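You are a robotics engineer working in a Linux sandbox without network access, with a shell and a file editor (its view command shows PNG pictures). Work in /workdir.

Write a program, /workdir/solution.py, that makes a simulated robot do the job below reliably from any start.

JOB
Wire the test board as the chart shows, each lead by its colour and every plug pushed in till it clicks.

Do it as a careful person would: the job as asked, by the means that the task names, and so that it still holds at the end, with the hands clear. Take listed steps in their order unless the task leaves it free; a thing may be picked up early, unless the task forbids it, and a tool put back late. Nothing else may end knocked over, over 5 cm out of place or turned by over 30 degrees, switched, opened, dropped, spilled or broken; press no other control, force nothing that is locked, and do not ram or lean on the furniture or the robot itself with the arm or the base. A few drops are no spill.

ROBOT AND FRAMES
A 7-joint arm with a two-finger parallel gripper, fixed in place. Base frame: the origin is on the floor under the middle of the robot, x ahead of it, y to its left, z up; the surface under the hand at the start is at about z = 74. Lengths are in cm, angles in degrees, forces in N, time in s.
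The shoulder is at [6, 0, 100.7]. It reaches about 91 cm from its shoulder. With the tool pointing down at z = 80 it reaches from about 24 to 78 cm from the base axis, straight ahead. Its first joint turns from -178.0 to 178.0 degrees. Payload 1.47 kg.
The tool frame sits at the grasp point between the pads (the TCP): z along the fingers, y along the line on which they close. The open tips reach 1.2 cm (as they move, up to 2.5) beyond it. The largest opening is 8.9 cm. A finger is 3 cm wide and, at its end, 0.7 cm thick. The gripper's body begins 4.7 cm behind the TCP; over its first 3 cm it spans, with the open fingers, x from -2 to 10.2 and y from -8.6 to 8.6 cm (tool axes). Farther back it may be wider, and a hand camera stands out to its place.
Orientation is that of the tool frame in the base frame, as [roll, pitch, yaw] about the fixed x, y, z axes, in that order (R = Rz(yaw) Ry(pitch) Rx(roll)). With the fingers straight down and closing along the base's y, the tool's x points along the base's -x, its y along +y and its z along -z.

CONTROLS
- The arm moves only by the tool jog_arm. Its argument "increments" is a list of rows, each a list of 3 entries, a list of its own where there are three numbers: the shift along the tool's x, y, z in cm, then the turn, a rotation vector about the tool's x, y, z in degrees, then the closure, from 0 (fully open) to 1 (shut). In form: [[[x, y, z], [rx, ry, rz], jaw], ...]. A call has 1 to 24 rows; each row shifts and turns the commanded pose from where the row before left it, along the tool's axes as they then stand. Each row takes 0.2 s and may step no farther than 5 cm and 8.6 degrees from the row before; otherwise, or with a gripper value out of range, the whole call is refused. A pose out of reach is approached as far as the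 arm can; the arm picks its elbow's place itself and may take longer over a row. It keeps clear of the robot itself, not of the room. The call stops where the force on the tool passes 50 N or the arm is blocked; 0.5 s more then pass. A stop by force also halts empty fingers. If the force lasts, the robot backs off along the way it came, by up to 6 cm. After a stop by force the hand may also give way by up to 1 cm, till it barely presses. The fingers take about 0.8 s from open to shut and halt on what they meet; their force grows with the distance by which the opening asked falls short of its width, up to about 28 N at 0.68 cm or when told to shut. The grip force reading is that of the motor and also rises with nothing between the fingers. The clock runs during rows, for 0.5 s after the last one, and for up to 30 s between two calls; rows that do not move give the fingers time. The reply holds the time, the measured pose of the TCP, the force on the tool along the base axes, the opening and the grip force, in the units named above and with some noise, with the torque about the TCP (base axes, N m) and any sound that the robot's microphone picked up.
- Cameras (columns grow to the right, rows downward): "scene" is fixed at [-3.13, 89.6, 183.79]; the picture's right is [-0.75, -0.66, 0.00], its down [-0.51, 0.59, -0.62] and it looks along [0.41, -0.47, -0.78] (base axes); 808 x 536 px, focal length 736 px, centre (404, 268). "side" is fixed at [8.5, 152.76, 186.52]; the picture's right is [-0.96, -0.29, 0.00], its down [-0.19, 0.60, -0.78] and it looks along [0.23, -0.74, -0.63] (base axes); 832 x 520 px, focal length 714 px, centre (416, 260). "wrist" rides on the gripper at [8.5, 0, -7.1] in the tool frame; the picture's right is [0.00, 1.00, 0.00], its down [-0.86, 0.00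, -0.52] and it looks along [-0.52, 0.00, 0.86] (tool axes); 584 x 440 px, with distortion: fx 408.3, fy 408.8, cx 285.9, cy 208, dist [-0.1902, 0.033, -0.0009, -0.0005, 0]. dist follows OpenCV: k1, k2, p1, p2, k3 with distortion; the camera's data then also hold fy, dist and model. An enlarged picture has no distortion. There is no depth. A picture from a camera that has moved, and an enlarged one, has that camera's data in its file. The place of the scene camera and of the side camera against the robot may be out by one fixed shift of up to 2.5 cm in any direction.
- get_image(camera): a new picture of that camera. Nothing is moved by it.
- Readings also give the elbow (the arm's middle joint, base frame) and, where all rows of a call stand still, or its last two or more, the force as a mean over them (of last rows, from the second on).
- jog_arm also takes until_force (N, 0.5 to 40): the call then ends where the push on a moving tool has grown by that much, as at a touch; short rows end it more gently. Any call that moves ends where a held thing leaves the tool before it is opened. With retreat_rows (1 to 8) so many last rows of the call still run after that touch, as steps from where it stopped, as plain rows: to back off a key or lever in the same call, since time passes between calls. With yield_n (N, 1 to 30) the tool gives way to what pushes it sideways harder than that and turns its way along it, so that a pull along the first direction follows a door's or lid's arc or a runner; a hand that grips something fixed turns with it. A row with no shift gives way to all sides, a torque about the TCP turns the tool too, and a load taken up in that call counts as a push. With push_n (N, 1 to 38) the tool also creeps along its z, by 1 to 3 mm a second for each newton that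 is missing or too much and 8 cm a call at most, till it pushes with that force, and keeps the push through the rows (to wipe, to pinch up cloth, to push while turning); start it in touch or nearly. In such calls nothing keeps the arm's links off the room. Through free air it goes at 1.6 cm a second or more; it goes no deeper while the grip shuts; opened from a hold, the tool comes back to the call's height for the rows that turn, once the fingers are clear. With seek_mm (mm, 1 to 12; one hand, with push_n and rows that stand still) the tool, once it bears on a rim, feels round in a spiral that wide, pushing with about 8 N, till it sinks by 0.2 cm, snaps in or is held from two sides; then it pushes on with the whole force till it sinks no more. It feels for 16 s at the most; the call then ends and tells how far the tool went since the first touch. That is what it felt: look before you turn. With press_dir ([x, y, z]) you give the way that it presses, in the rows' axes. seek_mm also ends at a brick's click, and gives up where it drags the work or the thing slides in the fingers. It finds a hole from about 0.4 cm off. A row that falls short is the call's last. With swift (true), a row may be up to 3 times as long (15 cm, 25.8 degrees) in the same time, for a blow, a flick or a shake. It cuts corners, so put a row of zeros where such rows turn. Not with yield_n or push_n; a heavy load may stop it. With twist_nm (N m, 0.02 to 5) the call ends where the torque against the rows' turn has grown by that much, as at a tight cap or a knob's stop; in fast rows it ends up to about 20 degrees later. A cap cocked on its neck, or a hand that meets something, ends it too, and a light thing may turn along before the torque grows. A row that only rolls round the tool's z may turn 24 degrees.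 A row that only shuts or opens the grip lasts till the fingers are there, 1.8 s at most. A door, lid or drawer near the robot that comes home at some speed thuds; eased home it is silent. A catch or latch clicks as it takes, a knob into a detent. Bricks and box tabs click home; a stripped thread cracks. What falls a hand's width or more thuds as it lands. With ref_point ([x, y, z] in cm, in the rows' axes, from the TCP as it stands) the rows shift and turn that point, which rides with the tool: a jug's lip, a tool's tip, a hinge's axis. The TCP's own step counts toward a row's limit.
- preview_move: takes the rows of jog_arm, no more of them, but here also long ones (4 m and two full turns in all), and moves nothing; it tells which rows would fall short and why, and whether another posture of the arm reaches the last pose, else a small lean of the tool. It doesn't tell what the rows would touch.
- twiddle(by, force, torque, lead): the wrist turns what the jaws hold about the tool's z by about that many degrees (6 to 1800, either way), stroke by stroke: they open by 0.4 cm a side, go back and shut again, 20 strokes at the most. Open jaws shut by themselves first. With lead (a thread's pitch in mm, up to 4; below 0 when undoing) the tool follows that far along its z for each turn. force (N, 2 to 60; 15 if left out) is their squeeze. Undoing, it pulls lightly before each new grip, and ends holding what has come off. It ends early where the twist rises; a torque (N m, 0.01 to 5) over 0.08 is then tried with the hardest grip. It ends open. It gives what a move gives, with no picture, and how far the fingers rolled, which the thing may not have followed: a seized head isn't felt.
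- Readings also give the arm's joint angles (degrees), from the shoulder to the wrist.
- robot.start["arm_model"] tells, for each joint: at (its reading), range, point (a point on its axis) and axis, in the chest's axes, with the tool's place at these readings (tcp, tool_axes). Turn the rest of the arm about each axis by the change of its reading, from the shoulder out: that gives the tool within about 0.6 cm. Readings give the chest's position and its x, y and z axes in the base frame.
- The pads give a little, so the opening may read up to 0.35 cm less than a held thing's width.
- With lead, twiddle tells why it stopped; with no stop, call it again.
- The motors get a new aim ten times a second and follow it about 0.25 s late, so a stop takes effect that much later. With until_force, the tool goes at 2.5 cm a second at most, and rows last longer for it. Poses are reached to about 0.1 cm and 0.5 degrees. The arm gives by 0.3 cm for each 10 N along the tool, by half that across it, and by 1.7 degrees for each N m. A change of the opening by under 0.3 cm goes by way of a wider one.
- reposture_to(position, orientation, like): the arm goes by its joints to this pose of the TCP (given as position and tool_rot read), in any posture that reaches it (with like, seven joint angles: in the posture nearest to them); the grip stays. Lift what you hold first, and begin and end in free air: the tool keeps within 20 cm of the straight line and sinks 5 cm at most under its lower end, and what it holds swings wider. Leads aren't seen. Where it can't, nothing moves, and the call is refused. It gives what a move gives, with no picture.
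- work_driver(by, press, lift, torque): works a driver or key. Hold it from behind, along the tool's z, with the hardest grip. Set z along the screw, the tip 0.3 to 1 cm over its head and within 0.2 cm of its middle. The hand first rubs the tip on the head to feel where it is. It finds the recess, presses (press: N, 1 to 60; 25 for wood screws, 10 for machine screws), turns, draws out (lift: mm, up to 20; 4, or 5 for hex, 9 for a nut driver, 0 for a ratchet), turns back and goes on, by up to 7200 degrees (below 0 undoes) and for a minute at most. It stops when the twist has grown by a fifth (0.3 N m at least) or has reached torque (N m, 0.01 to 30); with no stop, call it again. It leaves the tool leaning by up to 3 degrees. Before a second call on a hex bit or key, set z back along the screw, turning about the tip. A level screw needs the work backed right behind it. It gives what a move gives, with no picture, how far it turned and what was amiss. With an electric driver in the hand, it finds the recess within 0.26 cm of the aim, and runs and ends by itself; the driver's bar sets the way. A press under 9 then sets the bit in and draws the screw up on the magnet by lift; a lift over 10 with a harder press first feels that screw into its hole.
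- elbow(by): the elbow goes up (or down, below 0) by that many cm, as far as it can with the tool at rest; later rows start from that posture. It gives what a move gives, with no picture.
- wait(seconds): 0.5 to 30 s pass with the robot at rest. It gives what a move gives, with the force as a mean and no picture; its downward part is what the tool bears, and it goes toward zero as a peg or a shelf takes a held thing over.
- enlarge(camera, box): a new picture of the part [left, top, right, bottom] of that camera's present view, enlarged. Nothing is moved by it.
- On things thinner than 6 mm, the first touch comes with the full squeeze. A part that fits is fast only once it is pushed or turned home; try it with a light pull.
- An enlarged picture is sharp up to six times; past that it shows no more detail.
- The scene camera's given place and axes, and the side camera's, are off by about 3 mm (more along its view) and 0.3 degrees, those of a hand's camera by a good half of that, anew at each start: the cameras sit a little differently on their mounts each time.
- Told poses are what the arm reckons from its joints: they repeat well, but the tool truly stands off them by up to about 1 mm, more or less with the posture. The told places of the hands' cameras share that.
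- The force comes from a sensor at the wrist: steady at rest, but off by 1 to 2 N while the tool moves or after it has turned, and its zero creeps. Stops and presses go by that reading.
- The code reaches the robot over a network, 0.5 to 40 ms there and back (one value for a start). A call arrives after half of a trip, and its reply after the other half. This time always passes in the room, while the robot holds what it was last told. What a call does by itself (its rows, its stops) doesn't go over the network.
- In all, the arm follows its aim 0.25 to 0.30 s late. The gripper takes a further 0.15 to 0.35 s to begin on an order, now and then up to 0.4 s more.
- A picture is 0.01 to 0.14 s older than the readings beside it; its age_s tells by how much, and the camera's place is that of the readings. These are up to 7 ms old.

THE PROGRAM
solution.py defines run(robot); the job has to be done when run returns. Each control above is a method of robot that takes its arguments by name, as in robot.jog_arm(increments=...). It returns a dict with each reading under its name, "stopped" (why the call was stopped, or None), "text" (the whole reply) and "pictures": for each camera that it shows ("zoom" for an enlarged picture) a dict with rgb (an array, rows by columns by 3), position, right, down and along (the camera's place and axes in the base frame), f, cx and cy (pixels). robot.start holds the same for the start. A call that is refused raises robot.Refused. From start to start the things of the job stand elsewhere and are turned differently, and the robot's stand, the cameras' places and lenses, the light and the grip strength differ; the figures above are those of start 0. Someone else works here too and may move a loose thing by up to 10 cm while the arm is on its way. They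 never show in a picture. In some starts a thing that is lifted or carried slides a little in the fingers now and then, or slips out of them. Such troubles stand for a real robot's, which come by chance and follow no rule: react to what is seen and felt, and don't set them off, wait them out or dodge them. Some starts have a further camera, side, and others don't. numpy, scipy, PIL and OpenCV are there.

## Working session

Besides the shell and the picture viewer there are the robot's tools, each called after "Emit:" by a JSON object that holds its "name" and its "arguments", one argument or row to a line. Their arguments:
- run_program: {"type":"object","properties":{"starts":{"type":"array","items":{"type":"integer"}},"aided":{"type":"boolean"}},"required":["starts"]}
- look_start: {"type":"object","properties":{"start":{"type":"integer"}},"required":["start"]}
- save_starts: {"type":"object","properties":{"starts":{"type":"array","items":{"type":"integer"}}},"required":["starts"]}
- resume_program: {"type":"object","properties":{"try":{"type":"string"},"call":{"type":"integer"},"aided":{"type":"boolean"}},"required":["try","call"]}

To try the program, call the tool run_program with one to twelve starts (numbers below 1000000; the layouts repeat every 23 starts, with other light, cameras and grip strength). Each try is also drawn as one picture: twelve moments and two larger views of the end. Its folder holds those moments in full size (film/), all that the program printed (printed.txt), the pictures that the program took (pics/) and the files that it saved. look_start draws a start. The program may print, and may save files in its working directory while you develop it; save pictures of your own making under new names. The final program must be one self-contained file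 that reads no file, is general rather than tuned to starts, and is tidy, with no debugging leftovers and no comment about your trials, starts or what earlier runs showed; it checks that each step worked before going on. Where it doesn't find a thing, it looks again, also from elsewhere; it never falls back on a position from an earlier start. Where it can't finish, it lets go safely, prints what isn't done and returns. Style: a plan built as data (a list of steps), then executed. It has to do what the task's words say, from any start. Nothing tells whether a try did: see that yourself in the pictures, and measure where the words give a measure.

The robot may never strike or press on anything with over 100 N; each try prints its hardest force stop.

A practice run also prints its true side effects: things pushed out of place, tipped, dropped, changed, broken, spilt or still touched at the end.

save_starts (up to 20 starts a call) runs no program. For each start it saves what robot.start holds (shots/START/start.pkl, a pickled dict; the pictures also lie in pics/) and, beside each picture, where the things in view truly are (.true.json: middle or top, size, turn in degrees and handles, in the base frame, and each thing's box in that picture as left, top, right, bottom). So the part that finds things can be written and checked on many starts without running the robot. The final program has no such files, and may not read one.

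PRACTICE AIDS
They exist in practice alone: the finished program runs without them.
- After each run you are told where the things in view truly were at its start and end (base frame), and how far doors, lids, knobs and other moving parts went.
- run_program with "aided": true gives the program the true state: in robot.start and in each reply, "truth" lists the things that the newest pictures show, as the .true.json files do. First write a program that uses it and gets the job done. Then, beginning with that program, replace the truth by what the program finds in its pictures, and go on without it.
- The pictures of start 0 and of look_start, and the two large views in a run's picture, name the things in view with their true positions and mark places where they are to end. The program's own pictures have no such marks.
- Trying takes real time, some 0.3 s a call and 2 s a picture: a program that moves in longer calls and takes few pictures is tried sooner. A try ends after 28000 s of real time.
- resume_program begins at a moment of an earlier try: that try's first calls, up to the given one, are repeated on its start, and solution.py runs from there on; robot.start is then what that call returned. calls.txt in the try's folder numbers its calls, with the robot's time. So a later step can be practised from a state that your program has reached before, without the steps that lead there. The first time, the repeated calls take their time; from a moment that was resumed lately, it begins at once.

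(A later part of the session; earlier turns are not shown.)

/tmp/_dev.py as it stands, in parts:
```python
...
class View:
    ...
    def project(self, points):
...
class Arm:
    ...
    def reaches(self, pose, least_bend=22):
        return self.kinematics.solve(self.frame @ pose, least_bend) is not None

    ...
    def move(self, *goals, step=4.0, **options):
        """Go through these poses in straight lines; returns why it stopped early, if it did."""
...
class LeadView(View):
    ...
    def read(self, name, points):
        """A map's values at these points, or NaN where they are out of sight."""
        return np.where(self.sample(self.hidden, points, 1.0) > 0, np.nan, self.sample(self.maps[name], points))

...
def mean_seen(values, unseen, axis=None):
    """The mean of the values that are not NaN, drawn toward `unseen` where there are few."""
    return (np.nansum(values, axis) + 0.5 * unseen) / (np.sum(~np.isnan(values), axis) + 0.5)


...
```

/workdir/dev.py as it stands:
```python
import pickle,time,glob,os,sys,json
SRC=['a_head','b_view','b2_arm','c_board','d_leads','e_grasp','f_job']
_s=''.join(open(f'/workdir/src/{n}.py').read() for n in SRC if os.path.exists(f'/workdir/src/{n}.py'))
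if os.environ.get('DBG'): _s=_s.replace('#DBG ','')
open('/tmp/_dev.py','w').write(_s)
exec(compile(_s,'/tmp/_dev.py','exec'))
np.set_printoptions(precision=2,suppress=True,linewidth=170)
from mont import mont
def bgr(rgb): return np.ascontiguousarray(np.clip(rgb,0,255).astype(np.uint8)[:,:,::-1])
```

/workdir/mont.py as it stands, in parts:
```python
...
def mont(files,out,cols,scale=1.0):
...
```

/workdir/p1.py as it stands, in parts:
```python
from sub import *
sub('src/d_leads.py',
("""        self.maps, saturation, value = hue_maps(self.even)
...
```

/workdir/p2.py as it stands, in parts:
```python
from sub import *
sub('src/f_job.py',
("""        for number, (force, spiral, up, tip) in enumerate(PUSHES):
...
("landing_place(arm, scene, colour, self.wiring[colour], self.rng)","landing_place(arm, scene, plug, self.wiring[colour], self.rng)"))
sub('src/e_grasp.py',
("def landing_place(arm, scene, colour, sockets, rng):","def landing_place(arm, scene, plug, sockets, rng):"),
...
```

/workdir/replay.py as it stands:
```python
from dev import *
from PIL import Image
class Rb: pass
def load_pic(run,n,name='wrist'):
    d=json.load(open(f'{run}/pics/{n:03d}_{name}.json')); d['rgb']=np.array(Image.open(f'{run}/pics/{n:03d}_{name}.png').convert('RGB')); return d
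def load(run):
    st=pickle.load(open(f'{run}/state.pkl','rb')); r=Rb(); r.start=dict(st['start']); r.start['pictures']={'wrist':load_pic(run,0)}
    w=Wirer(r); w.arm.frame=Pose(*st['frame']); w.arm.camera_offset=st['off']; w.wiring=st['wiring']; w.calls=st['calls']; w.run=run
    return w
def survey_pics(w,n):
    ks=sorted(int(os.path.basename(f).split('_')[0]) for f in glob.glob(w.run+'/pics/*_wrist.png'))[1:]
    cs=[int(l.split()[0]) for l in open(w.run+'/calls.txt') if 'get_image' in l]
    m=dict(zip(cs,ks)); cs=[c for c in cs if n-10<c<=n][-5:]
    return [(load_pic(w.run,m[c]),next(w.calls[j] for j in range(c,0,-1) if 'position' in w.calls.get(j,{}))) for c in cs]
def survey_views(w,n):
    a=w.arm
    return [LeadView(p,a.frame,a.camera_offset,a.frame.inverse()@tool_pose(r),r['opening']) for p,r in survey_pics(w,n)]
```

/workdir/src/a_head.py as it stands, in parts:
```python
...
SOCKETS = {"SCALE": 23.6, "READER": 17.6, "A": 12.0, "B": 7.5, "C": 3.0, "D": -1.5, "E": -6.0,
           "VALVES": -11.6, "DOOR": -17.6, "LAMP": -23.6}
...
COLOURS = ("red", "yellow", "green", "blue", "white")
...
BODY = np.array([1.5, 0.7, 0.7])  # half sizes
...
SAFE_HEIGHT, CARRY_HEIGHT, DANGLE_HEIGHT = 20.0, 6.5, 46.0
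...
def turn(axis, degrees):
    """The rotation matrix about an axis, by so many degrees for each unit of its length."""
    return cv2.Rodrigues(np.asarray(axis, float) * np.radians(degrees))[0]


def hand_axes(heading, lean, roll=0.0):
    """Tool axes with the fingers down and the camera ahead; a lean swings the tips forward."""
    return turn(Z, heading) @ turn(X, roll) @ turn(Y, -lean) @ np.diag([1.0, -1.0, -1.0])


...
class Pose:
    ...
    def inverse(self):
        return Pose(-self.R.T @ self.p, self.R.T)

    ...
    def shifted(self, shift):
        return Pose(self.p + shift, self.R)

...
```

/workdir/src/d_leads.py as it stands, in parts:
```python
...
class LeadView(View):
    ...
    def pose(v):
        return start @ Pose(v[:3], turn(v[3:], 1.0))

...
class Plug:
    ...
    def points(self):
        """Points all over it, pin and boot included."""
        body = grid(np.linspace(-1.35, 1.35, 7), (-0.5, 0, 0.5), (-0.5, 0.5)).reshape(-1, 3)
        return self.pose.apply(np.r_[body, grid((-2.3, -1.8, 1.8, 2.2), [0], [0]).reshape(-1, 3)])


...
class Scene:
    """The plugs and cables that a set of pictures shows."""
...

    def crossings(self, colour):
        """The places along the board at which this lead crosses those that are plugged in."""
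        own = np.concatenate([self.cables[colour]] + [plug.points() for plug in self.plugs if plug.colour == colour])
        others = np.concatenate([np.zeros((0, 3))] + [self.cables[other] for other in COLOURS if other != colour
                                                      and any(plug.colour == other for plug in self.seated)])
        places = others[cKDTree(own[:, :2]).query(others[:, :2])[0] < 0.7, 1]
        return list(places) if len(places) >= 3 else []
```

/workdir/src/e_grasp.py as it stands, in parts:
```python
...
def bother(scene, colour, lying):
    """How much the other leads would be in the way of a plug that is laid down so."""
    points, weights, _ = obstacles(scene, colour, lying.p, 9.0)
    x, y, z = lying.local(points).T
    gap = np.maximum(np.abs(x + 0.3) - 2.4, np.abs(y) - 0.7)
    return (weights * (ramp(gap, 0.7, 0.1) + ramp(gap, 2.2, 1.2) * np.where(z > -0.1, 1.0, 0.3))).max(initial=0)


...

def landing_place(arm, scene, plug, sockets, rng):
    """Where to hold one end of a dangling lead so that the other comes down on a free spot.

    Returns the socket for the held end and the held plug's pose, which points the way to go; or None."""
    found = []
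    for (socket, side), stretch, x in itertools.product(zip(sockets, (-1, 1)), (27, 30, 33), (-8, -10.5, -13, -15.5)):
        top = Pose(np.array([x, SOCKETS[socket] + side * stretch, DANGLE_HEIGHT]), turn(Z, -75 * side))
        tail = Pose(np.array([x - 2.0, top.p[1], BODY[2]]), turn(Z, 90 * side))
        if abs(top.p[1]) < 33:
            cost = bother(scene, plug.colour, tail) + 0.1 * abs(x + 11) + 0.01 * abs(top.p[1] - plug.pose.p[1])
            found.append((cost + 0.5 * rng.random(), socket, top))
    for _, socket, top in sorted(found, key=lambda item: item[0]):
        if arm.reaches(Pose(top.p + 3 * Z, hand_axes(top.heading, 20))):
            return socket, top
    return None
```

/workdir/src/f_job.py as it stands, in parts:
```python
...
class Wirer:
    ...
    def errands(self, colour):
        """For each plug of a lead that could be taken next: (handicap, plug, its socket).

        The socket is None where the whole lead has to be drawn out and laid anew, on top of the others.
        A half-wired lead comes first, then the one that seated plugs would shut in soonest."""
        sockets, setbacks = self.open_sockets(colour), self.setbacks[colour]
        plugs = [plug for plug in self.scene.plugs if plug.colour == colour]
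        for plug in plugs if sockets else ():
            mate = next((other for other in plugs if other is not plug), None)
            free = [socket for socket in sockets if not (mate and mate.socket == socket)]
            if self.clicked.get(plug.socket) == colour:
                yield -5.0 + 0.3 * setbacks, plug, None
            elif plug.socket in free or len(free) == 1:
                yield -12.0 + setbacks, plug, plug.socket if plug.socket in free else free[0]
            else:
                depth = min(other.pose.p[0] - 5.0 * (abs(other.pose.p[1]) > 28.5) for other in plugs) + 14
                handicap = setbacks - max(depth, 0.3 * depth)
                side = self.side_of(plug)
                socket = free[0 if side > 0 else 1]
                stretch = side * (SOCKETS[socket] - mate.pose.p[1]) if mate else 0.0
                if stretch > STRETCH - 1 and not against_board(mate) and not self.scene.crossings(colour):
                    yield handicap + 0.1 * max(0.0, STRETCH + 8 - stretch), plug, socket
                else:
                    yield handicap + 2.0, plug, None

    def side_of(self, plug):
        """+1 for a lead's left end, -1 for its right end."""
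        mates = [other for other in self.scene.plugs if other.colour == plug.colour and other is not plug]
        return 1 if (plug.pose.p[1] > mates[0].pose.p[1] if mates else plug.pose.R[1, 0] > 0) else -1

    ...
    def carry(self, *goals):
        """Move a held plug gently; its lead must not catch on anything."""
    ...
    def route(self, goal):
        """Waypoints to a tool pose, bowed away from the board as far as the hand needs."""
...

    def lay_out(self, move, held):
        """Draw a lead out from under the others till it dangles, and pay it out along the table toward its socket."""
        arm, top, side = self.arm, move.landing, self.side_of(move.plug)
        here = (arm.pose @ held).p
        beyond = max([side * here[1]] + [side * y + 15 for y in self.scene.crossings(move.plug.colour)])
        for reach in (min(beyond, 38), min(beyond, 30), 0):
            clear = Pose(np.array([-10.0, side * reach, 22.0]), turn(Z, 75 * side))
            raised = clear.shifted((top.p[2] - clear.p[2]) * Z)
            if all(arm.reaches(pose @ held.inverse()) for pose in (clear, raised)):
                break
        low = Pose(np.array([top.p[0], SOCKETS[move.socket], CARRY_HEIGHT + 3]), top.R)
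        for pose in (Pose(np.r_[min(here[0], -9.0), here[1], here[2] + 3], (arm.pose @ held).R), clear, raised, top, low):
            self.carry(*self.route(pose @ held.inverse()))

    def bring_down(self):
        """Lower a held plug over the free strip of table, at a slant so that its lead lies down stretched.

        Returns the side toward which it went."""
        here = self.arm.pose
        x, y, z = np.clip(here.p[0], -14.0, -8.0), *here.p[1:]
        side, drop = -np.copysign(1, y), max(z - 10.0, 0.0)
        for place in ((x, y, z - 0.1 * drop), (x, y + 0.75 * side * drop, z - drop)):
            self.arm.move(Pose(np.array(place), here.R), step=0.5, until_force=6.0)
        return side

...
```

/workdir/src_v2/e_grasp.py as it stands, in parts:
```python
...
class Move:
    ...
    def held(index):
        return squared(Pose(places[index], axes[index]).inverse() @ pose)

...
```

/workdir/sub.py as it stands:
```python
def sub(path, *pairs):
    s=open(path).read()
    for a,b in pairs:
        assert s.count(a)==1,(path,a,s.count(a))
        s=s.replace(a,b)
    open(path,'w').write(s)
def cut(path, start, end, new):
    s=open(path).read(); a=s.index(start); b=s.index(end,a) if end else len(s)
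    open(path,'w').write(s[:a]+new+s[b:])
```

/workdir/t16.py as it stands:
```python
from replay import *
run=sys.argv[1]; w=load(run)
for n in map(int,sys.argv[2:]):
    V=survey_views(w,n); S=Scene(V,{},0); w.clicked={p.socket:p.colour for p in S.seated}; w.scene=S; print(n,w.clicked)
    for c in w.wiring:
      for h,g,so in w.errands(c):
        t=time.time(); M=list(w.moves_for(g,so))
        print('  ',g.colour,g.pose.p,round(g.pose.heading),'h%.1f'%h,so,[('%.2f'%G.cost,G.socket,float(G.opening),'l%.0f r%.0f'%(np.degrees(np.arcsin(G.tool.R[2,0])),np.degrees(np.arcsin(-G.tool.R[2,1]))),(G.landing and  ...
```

```bash
cd /workdir; cp -r src src_v5; cat > p3.py <<'E'
from sub import *
cut('src/d_leads.py','    def crossings(',None,'''    def plugged(self, colour):
        return any(plug.colour == colour for plug in self.seated)

    def crossings(self, colour):
        """For each lead that lies over this one, or crosses it and is plugged in: where along the board it does."""
        own = np.concatenate([self.cables[colour]] + [plug.points() for plug in self.plugs if plug.colour == colour])
        tree, found = cKDTree(own[:, :2]), {}
        for other, cable in self.cables.items():
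            distance, nearest = tree.query(cable[:, :2])
            near = distance < 0.7
            if other != colour and near.sum() >= 3:
                if self.plugged(other) or np.median(cable[near, 2] - own[nearest[near], 2]) > 0.15:
                    found[other] = cable[near, 1]
        return found
''')
cut('src/e_grasp.py','def landing_place',None,'''def aloft(arm, place, side):
    """A pose in reach for a plug that is held up at this place, pointing as far to that side as it can; or None."""
    for heading, pitch in ((88, 0), (60, 15), (35, 25), (10, 30)):
        hand = hand_axes(side * heading, 20 + pitch)
        if arm.reaches(Pose(place - 3 * hand[:, 2] + 0.5 * Z, hand)):
            return Pose(place, turn(Z, side * heading) @ turn(Y, -pitch))
    return None


def landing_place(arm, scene, plug, sockets, rng):
    """Where to hold one end of a dangling lead so that the other comes down on a free spot.

    Returns the socket for the held end and the held plug's pose, which points the way to go; or None."""
    found = []
    for (socket, side), stretch, x in itertools.product(zip(sockets, (1, -1)), (27, 30, 33), (-8, -10.5, -13, -15.5)):
        y = SOCKETS[socket] - side * stretch
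        top = aloft(arm, np.array([x, y, DANGLE_HEIGHT]), side) if abs(y) < 34 else None
        if top:
            tail = Pose(np.array([x - 7.0 * top.R[0, 0], y, BODY[2]]), turn(Z, -90 * side))
            cost = (bother(scene, plug.colour, tail) + 0.1 * abs(tail.p[0] + 11) + 0.5 * max(0.0, -16 - tail.p[0])
                    + 0.01 * abs(y - plug.pose.p[1]) + 0.5 * rng.random())
            found.append((cost, socket, top))
    return min(found, key=lambda item: item[0])[1:] if found else None
''')
cut('src/f_job.py','    def lay_out(','    def bring_down','''    def lay_out(self, move, held):
        """Draw a lead out from under the others till it dangles, and pay it out along the table toward its socket."""
        arm, top, side = self.arm, move.landing, self.side_of(move.plug)
        here = arm.pose @ held
        crossings = self.scene.crossings(move.plug.colour).values()
        beyond = max([side * here.p[1]] + [np.max(side * places) + 15 for places in crossings])
        tries = (aloft(arm, np.array([-11.0, side * min(beyond, reach), top.p[2]]), side) for reach in (38, 30, 20, 10, 0))
        raised = next(filter(None, tries), top)
        low = Pose(np.array([top.p[0], SOCKETS[move.socket], CARRY_HEIGHT + 3]), turn(Z, top.heading))
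        stations = [here.shifted([min(-9.0 - here.p[0], 0.0), 0, 3]), Pose(np.r_[raised.p[:2], 22.0], raised.R), raised, top,
                    top.shifted((low.p - top.p) * [0, 0.55, 0.35]), low]
        for station in stations:
            self.carry(*self.route(station @ held.inverse()))

''')
sub('src/f_job.py',
("""                handicap = setbacks - max(depth, 0.3 * depth)
""","""                plugged = [self.scene.plugged(other) for other in self.scene.crossings(colour)]
                handicap = setbacks - max(depth, 0.3 * depth) + 3.0 * plugged.count(False)
"""),
("and not self.scene.crossings(colour):","and not any(plugged):"),
("A half-wired lead comes first, then the one that seated plugs would shut in soonest.","A half-wired lead comes first, then one that lies on top and that seated plugs would soon shut in."))
E
python3 p3.py; ./build.sh dev; cat > t23.py <<'E'
from replay import *
for a in sys.argv[1:]:
    run,n=a.split(':'); w=load('runs/'+run); V=survey_views(w,int(n)); S=Scene(V,{},0)
    print(a,{c:list(S.crossings(c)) for c in COLOURS if S.crossings(c)})
E
python3 t23.py 019_start13:22 019_start13:111 017_start3:22 017_start25:22 019_start14:22; python3 t16.py runs/019_start13 111 | cut -c1-170;  python3 t16.py runs/019_start16 90 | cut -c1-170; python3 mont.py v/a.png 2 0.9 runs/{019_start13,017_start3,017_start25,019_start14}/scene_022.jpg
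```

```text
019_start13:22 {'red': ['blue']}
019_start13:111 {'red': ['green'], 'yellow': ['red', 'blue'], 'green': ['blue'], 'blue': ['yellow'], 'white': ['blue']}
017_start3:22 {}
017_start25:22 {'red': ['blue'], 'white': ['green']}
019_start14:22 {'green': ['red']}
111 {'READER': 'blue', 'B': 'blue'}
   red [ -8.2  -32.29   0.69] -76 h7.2 None [('0.03', 'SCALE', 2.8, 'l20 r0', (array([-8. , -9.4, 46. ]), np.float64(0.0)))] 2.1s
   red [-21.31   5.69   0.68] 130 h5.2 SCALE [('3.14', 'SCALE', 2.8, 'l12 r0', (None, np.float64(0.0)))] 0.2s
   yellow [-19.15  16.45   0.7 ] 86 h7.2 None [('1.08', 'A', 2.8, 'l12 r-0', (array([ -8., -18.,  46.]), np.float64(0.0)))] 2.3s
   yellow [-21.22 -24.5    0.7 ] -96 h7.2 None [('0.03', 'A', 2.8, 'l20 r0', (array([ -8., -21.,  46.]), np.float64(0.0)))] 2.5s
   green [-8.05 25.66  0.69] 91 h0.7 None [('0.03', 'E', 2.8, 'l20 r0', (array([-13., -33.,  46.]), np.float64(0.0)))] 1.7s
   green [-12.68 -14.96   0.7 ] -105 h0.7 None [('2.65', 'E', 2.8, 'l12 r-0', (array([-10.5, -33. ,  46. ]), np.float64(2.5)))] 2.0s
   white [-11.8   24.56   0.69] 84 h2.6 None [('0.03', 'D', 2.8, 'l20 r0', (array([-13. , -28.5,  46. ]), np.float64(0.0)))] 1.7s
   white [-15.99 -16.2    1.08] -95 h2.6 None [('0.60', 'D', 2.8, 'l9 r0', (array([-10.5, -31.5,  46. ]), np.float64(0.0)))] 2.3s
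90 {'READER': 'blue', 'B': 'blue'}
   red [-13.21 -29.4    0.7 ] -95 h3.3 None [('0.03', 'SCALE', 2.8, 'l20 r0', (array([-10.5,  -3.4,  46. ]), np.float64(0.0)))] 1.7s
   red [-10.64  11.55   0.7 ] 87 h3.3 None [('0.03', 'SCALE', 2.8, 'l20 r0', (array([-10.5,  -3.4,  46. ]), np.float64(0.0)))] 1.7s
   yellow [-20.1   16.77   0.7 ] 86 h2.1 A [('1.65', 'A', 2.1, 'l12 r0', (None, np.float64(0.0)))] 0.2s
   yellow [-20.9  -24.25   0.7 ] -92 h2.5 VALVES [('0.03', 'VALVES', 2.8, 'l20 r0', (None, np.float64(0.0)))] 0.2s
   green [ -8.37 -18.34   0.7 ] -94 h-3.6 None [('0.03', 'E', 2.8, 'l20 r0', (array([-13., -33.,  46.]), np.float64(0.0)))] 1.6s
   green [-4.86 22.54  0.7 ] 83 h-3.6 None [('4.37', None, 2.1, 'l3 r-13', (array([-8. , 15.4, 46. ]), np.float64(0.0))), ('3.63', None, 0.0, 'l0 r-35', array([-1.63, 23.
   white [-15.33 -16.74   0.69] -92 h2.4 None [('0.03', 'LAMP', 2.8, 'l20 r0', (array([-10.5,   3.4,  46. ]), np.float64(0.0)))] 1.6s
   white [-13.42  24.26   0.7 ] 89 h2.4 None [('0.03', 'LAMP', 2.8, 'l20 r0', (array([-10.5,   3.4,  46. ]), np.float64(0.0)))] 1.3s
```

View /workdir/v/a.png

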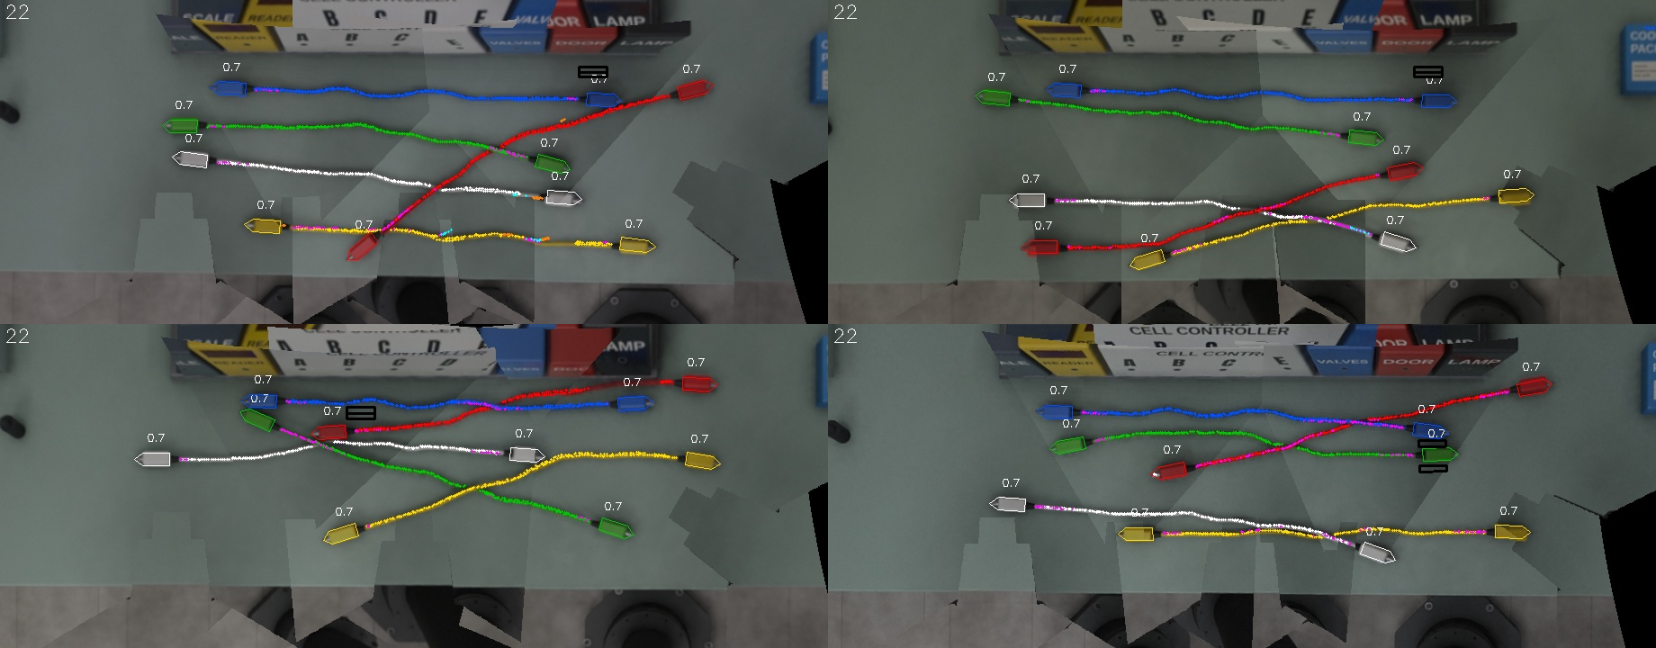

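```bash
cd /workdir; cat > t24.py <<'E'
from replay import *
ims=[]
for a in sys.argv[1:]:
    run,n=a.split(':'); w=load('runs/'+run); V=survey_views(w,int(n)); S=Scene(V,{},0)
    for c,o in itertools.combinations(COLOURS,2):
        A,B=S.cables[c],S.cables[o]
        if not len(A) or not len(B): continue
        da=cKDTree(B[:,:2]).query(A[:,:2])[0]; db=cKDTree(A[:,:2]).query(B[:,:2])[0]
        if (da<.7).sum()>=2 and (db<.7).sum()>=2:
            m=(A[da<.9].mean(0)+B[db<.9].mean(0))/2
            g=[np.linalg.norm((P-m)[:,:2],axis=1).min() for P in (A,B)]
            pts=np.r_[m[:2],0.6][None]
            s=[float(mean_seen(np.concatenate([v.read(k,pts) for v in V]),0)) for k in (c,o)]
            print(a,c,o,m,'gap',np.array(g),'map',np.array(s),'z',np.array([A[da<1.5,2].mean(),B[db<1.5,2].mean()]))
            v=min((v for v in V if not np.isnan(v.read(c,pts)[0])),key=lambda v:np.linalg.norm(v.camera.p-m),default=V[0]); u=v.project(m).astype(int)
            im=cv2.resize(cv2.getRectSubPix(bgr(v.rgb),(70,50),(float(u[0]),float(u[1]))),None,fx=3.5,fy=3.5,interpolation=cv2.INTER_CUBIC); cv2.putText(im,'%s %s %s'%(run[-2:],c[0],o[0]),(3,15),0,.55,(0,0,0),2); ims.append(im)
mont(ims,'v/a.png',6)
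E
python3 t24.py 019_start13:22 017_start3:22 017_start25:22 019_start14:22 019_start12:22 019_start18:22 017_start10:22
```

```text
019_start13:22 red yellow [-19.3    2.93   0.51] gap [0.09 0.45] map [0.85 0.  ] z [0.58 0.4 ]
019_start13:22 red green [-10.54  -9.14   0.35] gap [0.68 0.04] map [0.   0.78] z [0.22 0.48]
019_start13:22 red blue [ -7.67 -16.56   2.93] gap [0.21 0.29] map [0.25 0.  ] z [0.21 5.65]
019_start13:22 red white [-14.85  -2.72   0.31] gap [0.09 0.55] map [0.83 0.  ] z [0.36 0.24]
017_start3:22 red white [-17.48  -1.77   0.4 ] gap [0.08 0.76] map [0.75 0.  ] z [0.42 0.34]
017_start3:22 yellow white [-18.43  -6.88   0.39] gap [0.19 0.31] map [0.51 0.  ] z [0.26 0.54]
017_start25:22 red blue [-3.12 -8.47  0.39] gap [0.39 0.1 ] map [0.   0.86] z [0.23 0.42]
017_start25:22 yellow green [-12.39  -6.83   0.29] gap [0.27 0.56] map [0.42 0.02] z [0.28 0.34]
017_start25:22 green white [-7.38 10.46  0.42] gap [0.04 0.95] map [0.89 0.  ] z [0.54 0.3 ]
019_start14:22 red green [-7.56 -4.64  0.47] gap [0.25 0.28] map [0.09 0.06] z [0.6  0.28]
019_start14:22 red blue [ -4.96 -13.41   0.54] gap [0.75 0.04] map [0.   0.86] z [0.42 0.62]
019_start14:22 yellow white [-17.09  -6.13   0.38] gap [0.18 0.43] map [0.85 0.  ] z [0.35 0.39]
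017_start10:22 red yellow [-15.59 -11.44   0.33] gap [0.06 0.57] map [0.86 0.  ] z [0.44 0.21]
017_start10:22 red white [-13.02   2.83   0.47] gap [0.2  0.33] map [0.57 0.  ] z [0.42 0.52]
```

View /workdir/v/a.png

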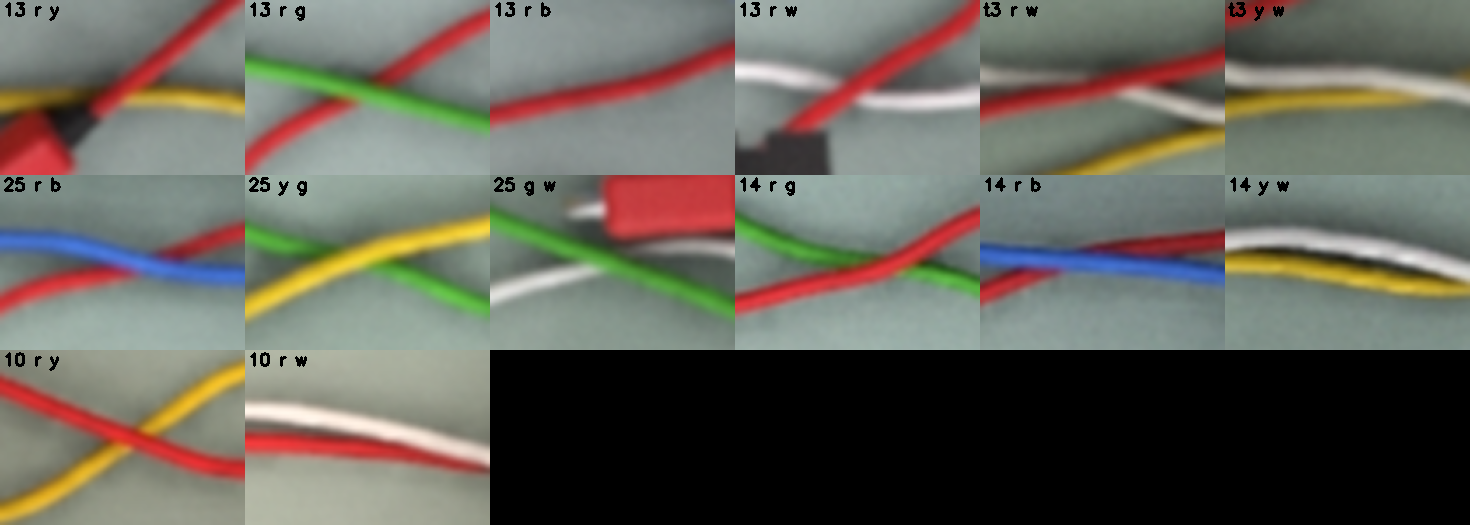

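```bash
cd /workdir; cat > p4.py <<'E'
from sub import *
cut('src/d_leads.py','    def crossings(',None,'''    def crossings(self, colour):
        """For each lead that lies over this one, or crosses it and is plugged in: where along the board it does.

        Of two cables that cross, the lower one shows a gap there."""
        own = np.concatenate([self.cables[colour]] + [plug.points() for plug in self.plugs if plug.colour == colour])
        own, found = own[:, :2], {}
        for other in COLOURS:
            cable = self.cables[other][:, :2]
            near = cable[cKDTree(own).query(cable)[0] < 0.8]
            if other != colour and len(near) >= 3:
                middle = (near.mean(axis=0) + own[cKDTree(near).query(own)[0] < 0.8].mean(axis=0)) / 2
                gap = np.linalg.norm(own - middle, axis=1).min() - np.linalg.norm(near - middle, axis=1).min()
                if gap > 0.27 or self.plugged(other):
                    found[other] = near[:, 1]
        return found
''')
cut('src/e_grasp.py','def aloft',None,'''def aloft(x, y, side):
    """Poses for the plug by which a lead dangles: first pointing to one side, then such as are easier to reach."""
    return [Pose(np.array([x, y, DANGLE_HEIGHT]), turn(Z, side * heading) @ turn(Y, -pitch))
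            for heading, pitch in ((88, 0), (60, 15), (35, 25), (10, 30))]


def landing_place(arm, scene, plug, sockets, rng):
    """Where to hold one end of a dangling lead so that the other comes down on a free spot.

    Returns the socket for the held end and the held plug's pose, which points the way to go; or None."""
    found = []
    for (socket, side), stretch, x in itertools.product(zip(sockets, (1, -1)), (27, 30, 33), (-8, -10.5, -13, -15.5)):
        y = SOCKETS[socket] - side * stretch
        for top in aloft(x, y, side) if abs(y) < 34 else ():
            tail = Pose(np.array([x - 7.0 * top.R[0, 0], y, BODY[2]]), turn(Z, -90 * side))
            cost = (bother(scene, plug.colour, tail) + 0.1 * abs(tail.p[0] + 11) + 0.5 * max(0.0, -16 - tail.p[0])
                    + top.R[0, 0] + 0.01 * abs(y - plug.pose.p[1]) + 0.5 * rng.random())
            found.append((cost, socket, top))
    usual_hold = Pose(np.array([-1.2, 0.0, 2.7]), hand_axes(0, 16))
    return next(((socket, top) for _, socket, top in sorted(found, key=lambda item: item[0])
                 if arm.reaches(top @ usual_hold)), None)
''')
sub('src/f_job.py',
("""        tries = (aloft(arm, np.array([-11.0, side * min(beyond, reach), top.p[2]]), side) for reach in (38, 30, 20, 10, 0))
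        raised = next(filter(None, tries), top)
""","""        raised = next((pose for reach in (38, 30, 20, 10) for pose in aloft(-11.0, side * min(beyond, reach), side)
                       if arm.reaches(pose @ held.inverse())), top)
"""))
E
python3 p4.py; ./build.sh dev; python3 t23.py 019_start13:22 019_start13:111 017_start3:22 017_start25:22 019_start14:22 019_start18:22; python3 t16.py runs/019_start13 111 | cut -c1-170 | head -5;  python3 t16.py runs/019_start16 90 228| cut -c1-170 | grep -E 'green|white'; cat src/c_board.py
```

```text
019_start13:22 {'red': ['green'], 'yellow': ['red'], 'white': ['red']}
019_start13:111 {'red': ['green'], 'yellow': ['red', 'blue'], 'green': ['blue'], 'blue': ['green', 'white'], 'white': ['blue']}
017_start3:22 {'white': ['red']}
017_start25:22 {'white': ['green']}
019_start14:22 {'red': ['blue'], 'white': ['yellow']}
019_start18:22 {}
111 {'READER': 'blue', 'B': 'blue'}
   red [ -8.2  -32.29   0.69] -76 h7.2 None [('0.03', 'SCALE', 2.8, 'l20 r0', (array([-8. , -9.4, 46. ]), np.float64(0.0)))] 0.4s
   red [-21.31   5.69   0.68] 130 h5.2 SCALE [('3.14', 'SCALE', 2.8, 'l12 r0', (None, np.float64(0.0)))] 0.2s
   yellow [-19.15  16.45   0.7 ] 86 h7.2 None [('1.08', 'A', 2.8, 'l12 r-0', (array([ -8., -18.,  46.]), np.float64(0.0)))] 0.5s
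   yellow [-21.22 -24.5    0.7 ] -96 h7.2 None [('0.03', 'A', 2.8, 'l20 r0', (array([ -8., -15.,  46.]), np.float64(0.0)))] 0.4s
   green [ -8.37 -18.34   0.7 ] -94 h-3.6 None [('0.03', 'E', 2.8, 'l20 r0', (array([-13., -33.,  46.]), np.float64(0.0)))] 0.5s
   green [-4.86 22.54  0.7 ] 83 h-3.6 None [('4.37', None, 2.1, 'l3 r-13', (array([-13., -33.,  46.]), np.float64(0.0))), ('3.63', None, 0.0, 'l0 r-35', array([-1.63, 23.
   white [-15.33 -16.74   0.69] -92 h2.4 None [('0.03', 'LAMP', 2.8, 'l20 r0', (array([-10.5,   3.4,  46. ]), np.float64(0.0)))] 0.6s
   white [-13.42  24.26   0.7 ] 89 h2.4 None [('0.03', 'LAMP', 2.8, 'l20 r0', (array([-8. ,  3.4, 46. ]), np.float64(0.0)))] 0.7s
228 {'READER': 'blue', 'A': 'yellow', 'B': 'blue', 'E': 'green', 'VALVES': 'yellow', 'DOOR': 'green'}
   white [-13.43  24.17   0.7 ] 85 h2.4 None [('0.03', 'D', 2.8, 'l20 r0', (array([-13. , -28.5,  46. ]), np.float64(0.0)))] 0.5s
   white [-15.41 -16.57   0.7 ] -85 h2.4 None [('0.03', 'D', 2.8, 'l20 r0', (array([-13. , -28.5,  46. ]), np.float64(0.0)))] 0.5s
# ---------------------------------------------------------------- finding the board

def match_block_tops(views, around, span, cell, headings):
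    """Search near a pose for the row of coloured block tops; returns (score, board pose)."""
    maps = [plain_colour_maps(view) for view in views]
    reach = int(28 / cell)
    steps = np.arange(-int(span / cell) - reach, int(span / cell) + reach + 1) * cell
    offsets = grid(*[np.arange(-reach, reach + 1) * cell] * 2, [0.0])[:, :, 0]
    tops = []
    for _, _, height, colour in BLOCKS.values():
        points = around.apply(grid(steps, steps, [height])[:, :, 0])
        tops.append(np.max([v.sample(m[colour], points, 0.0) for v, m in zip(views, maps)], axis=0))
    best = (0.0, around)
    for heading in headings:
        x, y, _ = np.moveaxis(offsets @ turn(Z, heading), -1, 0)
        total = 0.0
        for top, (right, left, _, colour) in zip(tops, BLOCKS.values()):
            inside = (x > 0) & (x < BLOCK_DEPTH) & (y > right) & (y < left)
            share = cv2.matchTemplate(top, (inside / inside.sum()).astype(np.float32), cv2.TM_CCORR)
            if colour != "dark":
                behind = (x > BLOCK_DEPTH) & (x < BLOCK_DEPTH + 1.5) & (y > right) & (y < left)
                share -= 0.3 * cv2.matchTemplate(top, (behind / behind.sum()).astype(np.float32), cv2.TM_CCORR)
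            total = total + np.log(np.maximum(share, 0) + (0.5 if colour == "dark" else 0.05))
        i, j = np.unravel_index(np.argmax(total), total.shape)
        score = np.exp(total[i, j] / len(BLOCKS))
        if score > best[0]:
            best = (score, around @ Pose(np.array([steps[i + reach], steps[j + reach], 0.0]), turn(Z, heading)))
    return best


def camera_offset(picture, tool):
    """How far the wrist camera sits from its told place, from the open fingertips; or None."""
    view = View(picture, tool)
    shade = np.log(smooth(view.rgb.mean(axis=-1), 0.8) + 10)
    steps = np.arange(-70, 71) * 0.02
    out, ahead, _ = np.moveaxis(grid(steps[45:-45], steps[45:-45], [0])[:, :, 0], -1, 0)
    kernels = [np.sign(across) * (np.abs(across) < 0.11) * (along < -0.04) for across, along in ((out, ahead), (ahead, out))]
    corners, pixels = [], []
    for side in (-1, 1):
        corner = OPEN_TIP_CORNER * [1, side, 1]
        points = corner + grid([0], side * steps, steps)[0]
        patch = view.sample(shade, points, 0.0)
        edges = [cv2.filter2D(patch, -1, (k / np.abs(k).sum() * 2).astype(np.float32)) for k in kernels]
        best = np.unravel_index(np.argmax((edges[0] + edges[1] + np.minimum(*edges))[30:-30, 30:-30]), (81, 81))
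        if min(edge[30:, 30:][best] for edge in edges) < 0.35:
            return None
        corners.append(corner)
        pixels.append(view.project(points[30:, 30:][best]))
    fit = least_squares(lambda offset: (View(picture, tool, offset).project(corners) - pixels).ravel(), np.zeros(3))
    return fit.x if np.abs(fit.fun).max() < 1.5 and np.abs(fit.x).max() < 0.6 else None


def find_sockets(view, board, span):
    """The sockets in view as (point on the board, pixel), each sought within span of where this pose puts it."""
    cell = 0.04
    steps = np.arange(-span - 0.5, span + 0.5, cell)
    radius = np.hypot(*np.mgrid[-11:12, -11:12]) * cell
    ring, hole = (radius > 0.3) & (radius < 0.42), radius < 0.22
    kernel = (ring / ring.sum() - hole / hole.sum()).astype(np.float32)
    shade = np.log(smooth(view.rgb.mean(axis=-1), 0.5) + 15)
    for place in SOCKETS.values():
        points = board.apply(grid([0], place + steps, SOCKET_HEIGHT + steps)[0])
        patch = view.sample(shade, points)
        if not np.isnan(patch).any():
            response = cv2.matchTemplate(patch, kernel, cv2.TM_CCOEFF)
            i, j = np.unravel_index(np.argmax(response), response.shape)
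            if response[i, j] > 0.12:
                yield (0.0, place, SOCKET_HEIGHT), view.project(points[i + 11, j + 11])


def find_labels(first_views, view, board, span):
    """Like find_sockets, for the labels over the sockets as the first views show them: no plug hides these."""
    cell, wide, high = 0.06, 34, 13
    margin = int(span / cell)
    middle = (slice(margin, -margin),) * 2
    for place in SOCKETS.values():
        points = grid([0], place + cell * np.arange(-wide - margin, wide + margin + 1),
                      LABEL_HEIGHT + cell * np.arange(-high - margin, high + margin + 1))[0]
        label = min(first_views, key=lambda first: abs(first.camera.p[1] - place)).colours(points[middle]).mean(axis=-1)
        patch = view.colours(board.apply(points)).mean(axis=-1)
        if not np.isnan(label + patch[middle]).any():
            response = cv2.matchTemplate(np.nan_to_num(patch, nan=label.mean()), label, cv2.TM_CCOEFF_NORMED)
            i, j = np.unravel_index(np.argmax(response), response.shape)
            if response[i, j] > 0.7:
                yield (0.0, place, LABEL_HEIGHT), view.project(board.apply(points[i + wide, j + high]))


def fit_board(views, find_marks, rise):
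    """The board's pose in the views' frame, within about `rise` of its height; returns (marks that agree, pose)."""
    def pose(v):
        return Pose(v[:3], turn(Z, v[3]))

    def errors(v):
        return np.array([view.project(pose(v).apply(point)) - pixel for view, point, pixel in seen])

    values = np.zeros(4)
    for span in (1.0, 0.3):
        seen = [(view, *mark) for view in views for mark in find_marks(view, pose(values), span)]
        if len(seen) < 4:
            return 0, Pose()
        values = least_squares(lambda v: np.r_[errors(v).ravel(), v[2] / rise], values, loss="soft_l1", f_scale=0.7).x
    close = np.linalg.norm(errors(values), axis=-1) < 2.5
    return len({point for (_, point, _), good in zip(seen, close) if good}), pose(values)


def read_chart(view, face_views):
    """The chart's rows as (device, lead colour, controller socket), or None if they are unclear."""
    cell = 0.1
    up, left, _ = np.moveaxis(grid(np.arange(33, -4, -cell), np.arange(29, -29, -cell), [0])[:, :, 0], -1, 0)
    sheet = view.colours(CHART.apply(np.stack([0 * up, left, up], axis=-1)), 0.0)
    found = []
    for scale in np.arange(0.86, 1.13, 0.02):
        pattern = np.ones((int(25 * scale / cell), int(38.5 * scale / cell)), np.float32)
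        for row in CHART_ROWS:
            for span in (CHART_LABEL, CHART_LETTER):
                pattern[tuple(slice(*np.int32(np.array(edges) * scale / cell)) for edges in ((row - 1.9, row + 1.9), span))] = 0
        _, score, _, (x, y) = cv2.minMaxLoc(cv2.matchTemplate(sheet.min(axis=-1), pattern, cv2.TM_CCOEFF_NORMED))
        found.append((score, scale, x, y))
    score, scale, x, y = max(found)
    if score < 0.45:
        return None
    sheet = cv2.resize(sheet[y:, x:], None, fx=1 / scale, fy=1 / scale)

    def part(top, bottom, span):
        return sheet[int(top / cell):int(bottom / cell), int(span[0] / cell):int(span[1] / cell)]

    def mismatch(patch, tints):
        tint = np.median(patch, axis=(0, 1)) / np.median(part(0, 25, CHART_STRIPE), axis=(0, 1))
        return [np.linalg.norm(tint - other) for other in tints.values()]

    letters = {}
    for face, letter in itertools.product(face_views, "ABCDE"):
        steps = np.arange(20, -21, -1) * cell / CHART_LETTER_SCALE
        patch = face.colours(grid([0], SOCKETS[letter] + steps[7:-7], LABEL_HEIGHT + steps[2:-2])[0]).mean(axis=-1).T
        if not np.isnan(patch).any():
            letters.setdefault(letter, []).append(-patch)
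    if len(letters) < 5:
        return None
    devices = [mismatch(part(row - 1.6, row + 1.6, CHART_LABEL), DEVICE_TINTS) for row in CHART_ROWS]
    leads = [mismatch(part(row + 0.3, row + 0.8, CHART_STRIPE), LEAD_TINTS) for row in CHART_ROWS]
    sockets = [[-max(cv2.matchTemplate(part(row - 2.5, row + 2.5, CHART_LETTER).mean(axis=-1), patch,
                                       cv2.TM_CCOEFF_NORMED).max() for patch in patches)
                for patches in letters.values()] for row in CHART_ROWS]
    columns = []
    for costs, names in ((devices, DEVICE_TINTS), (leads, LEAD_TINTS), (sockets, letters)):
        _, order = linear_sum_assignment(costs)
        if np.sum(order != np.argmin(costs, axis=1)) > 1:
            return None
        columns.append([list(names)[i] for i in order])
    return list(zip(*columns))
```

```bash
cd /workdir; ls; cat build.sh; wc -l src/*; ls runs | tail -20
```

```text
__pycache__
build.sh
camlib.py
dev.py
devdraw.py
layouts.pkl
lg.sh
lib0.py
mont.py
p1.py
p2.py
p3.py
p4.py
pics
pr.sh
replay.py
runs
seg.sh
shots
solution.py
src
src_v1
src_v2
src_v4
src_v5
start0
sub.py
t1.py
t10.py
t11.py
t12.py
t13.py
t14.py
t15.py
t16.py
t2.py
t20.py
t21.py
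t22.py
t23.py
t24.py
t3.py
t4.py
t5.py
t6.py
t7.py
t8.py
t9.py
t_coarse.py
t_finger.py
truth.py
v
#!/bin/bash
# build.sh dev [extra]  |  build.sh final
cd /workdir/src
P="a_head.py b_view.py b2_arm.py c_board.py d_leads.py e_grasp.py f_job.py"
if [ "$1" = final ]; then cat $P | grep -v '#DBG' > ../solution.py
else cat $P z_debug.py ${2:+$2.py} | sed 's/#DBG //' > ../solution.py; fi
python3 -m py_compile ../solution.py
  156 src/a_head.py
  141 src/b2_arm.py
   70 src/b_view.py
  150 src/c_board.py
  276 src/d_leads.py
  298 src/e_grasp.py
  499 src/f_job.py
   28 src/x_gather.py
   57 src/x_push.py
   84 src/z_debug.py
 1759 total
016_start4
016_start5
016_start6
017_start10
017_start11
017_start24
017_start25
017_start28
017_start3
017_start7
017_start8
018_start28
019_start12
019_start13
019_start14
019_start16
019_start18
019_start19
019_start28
019_start3
```

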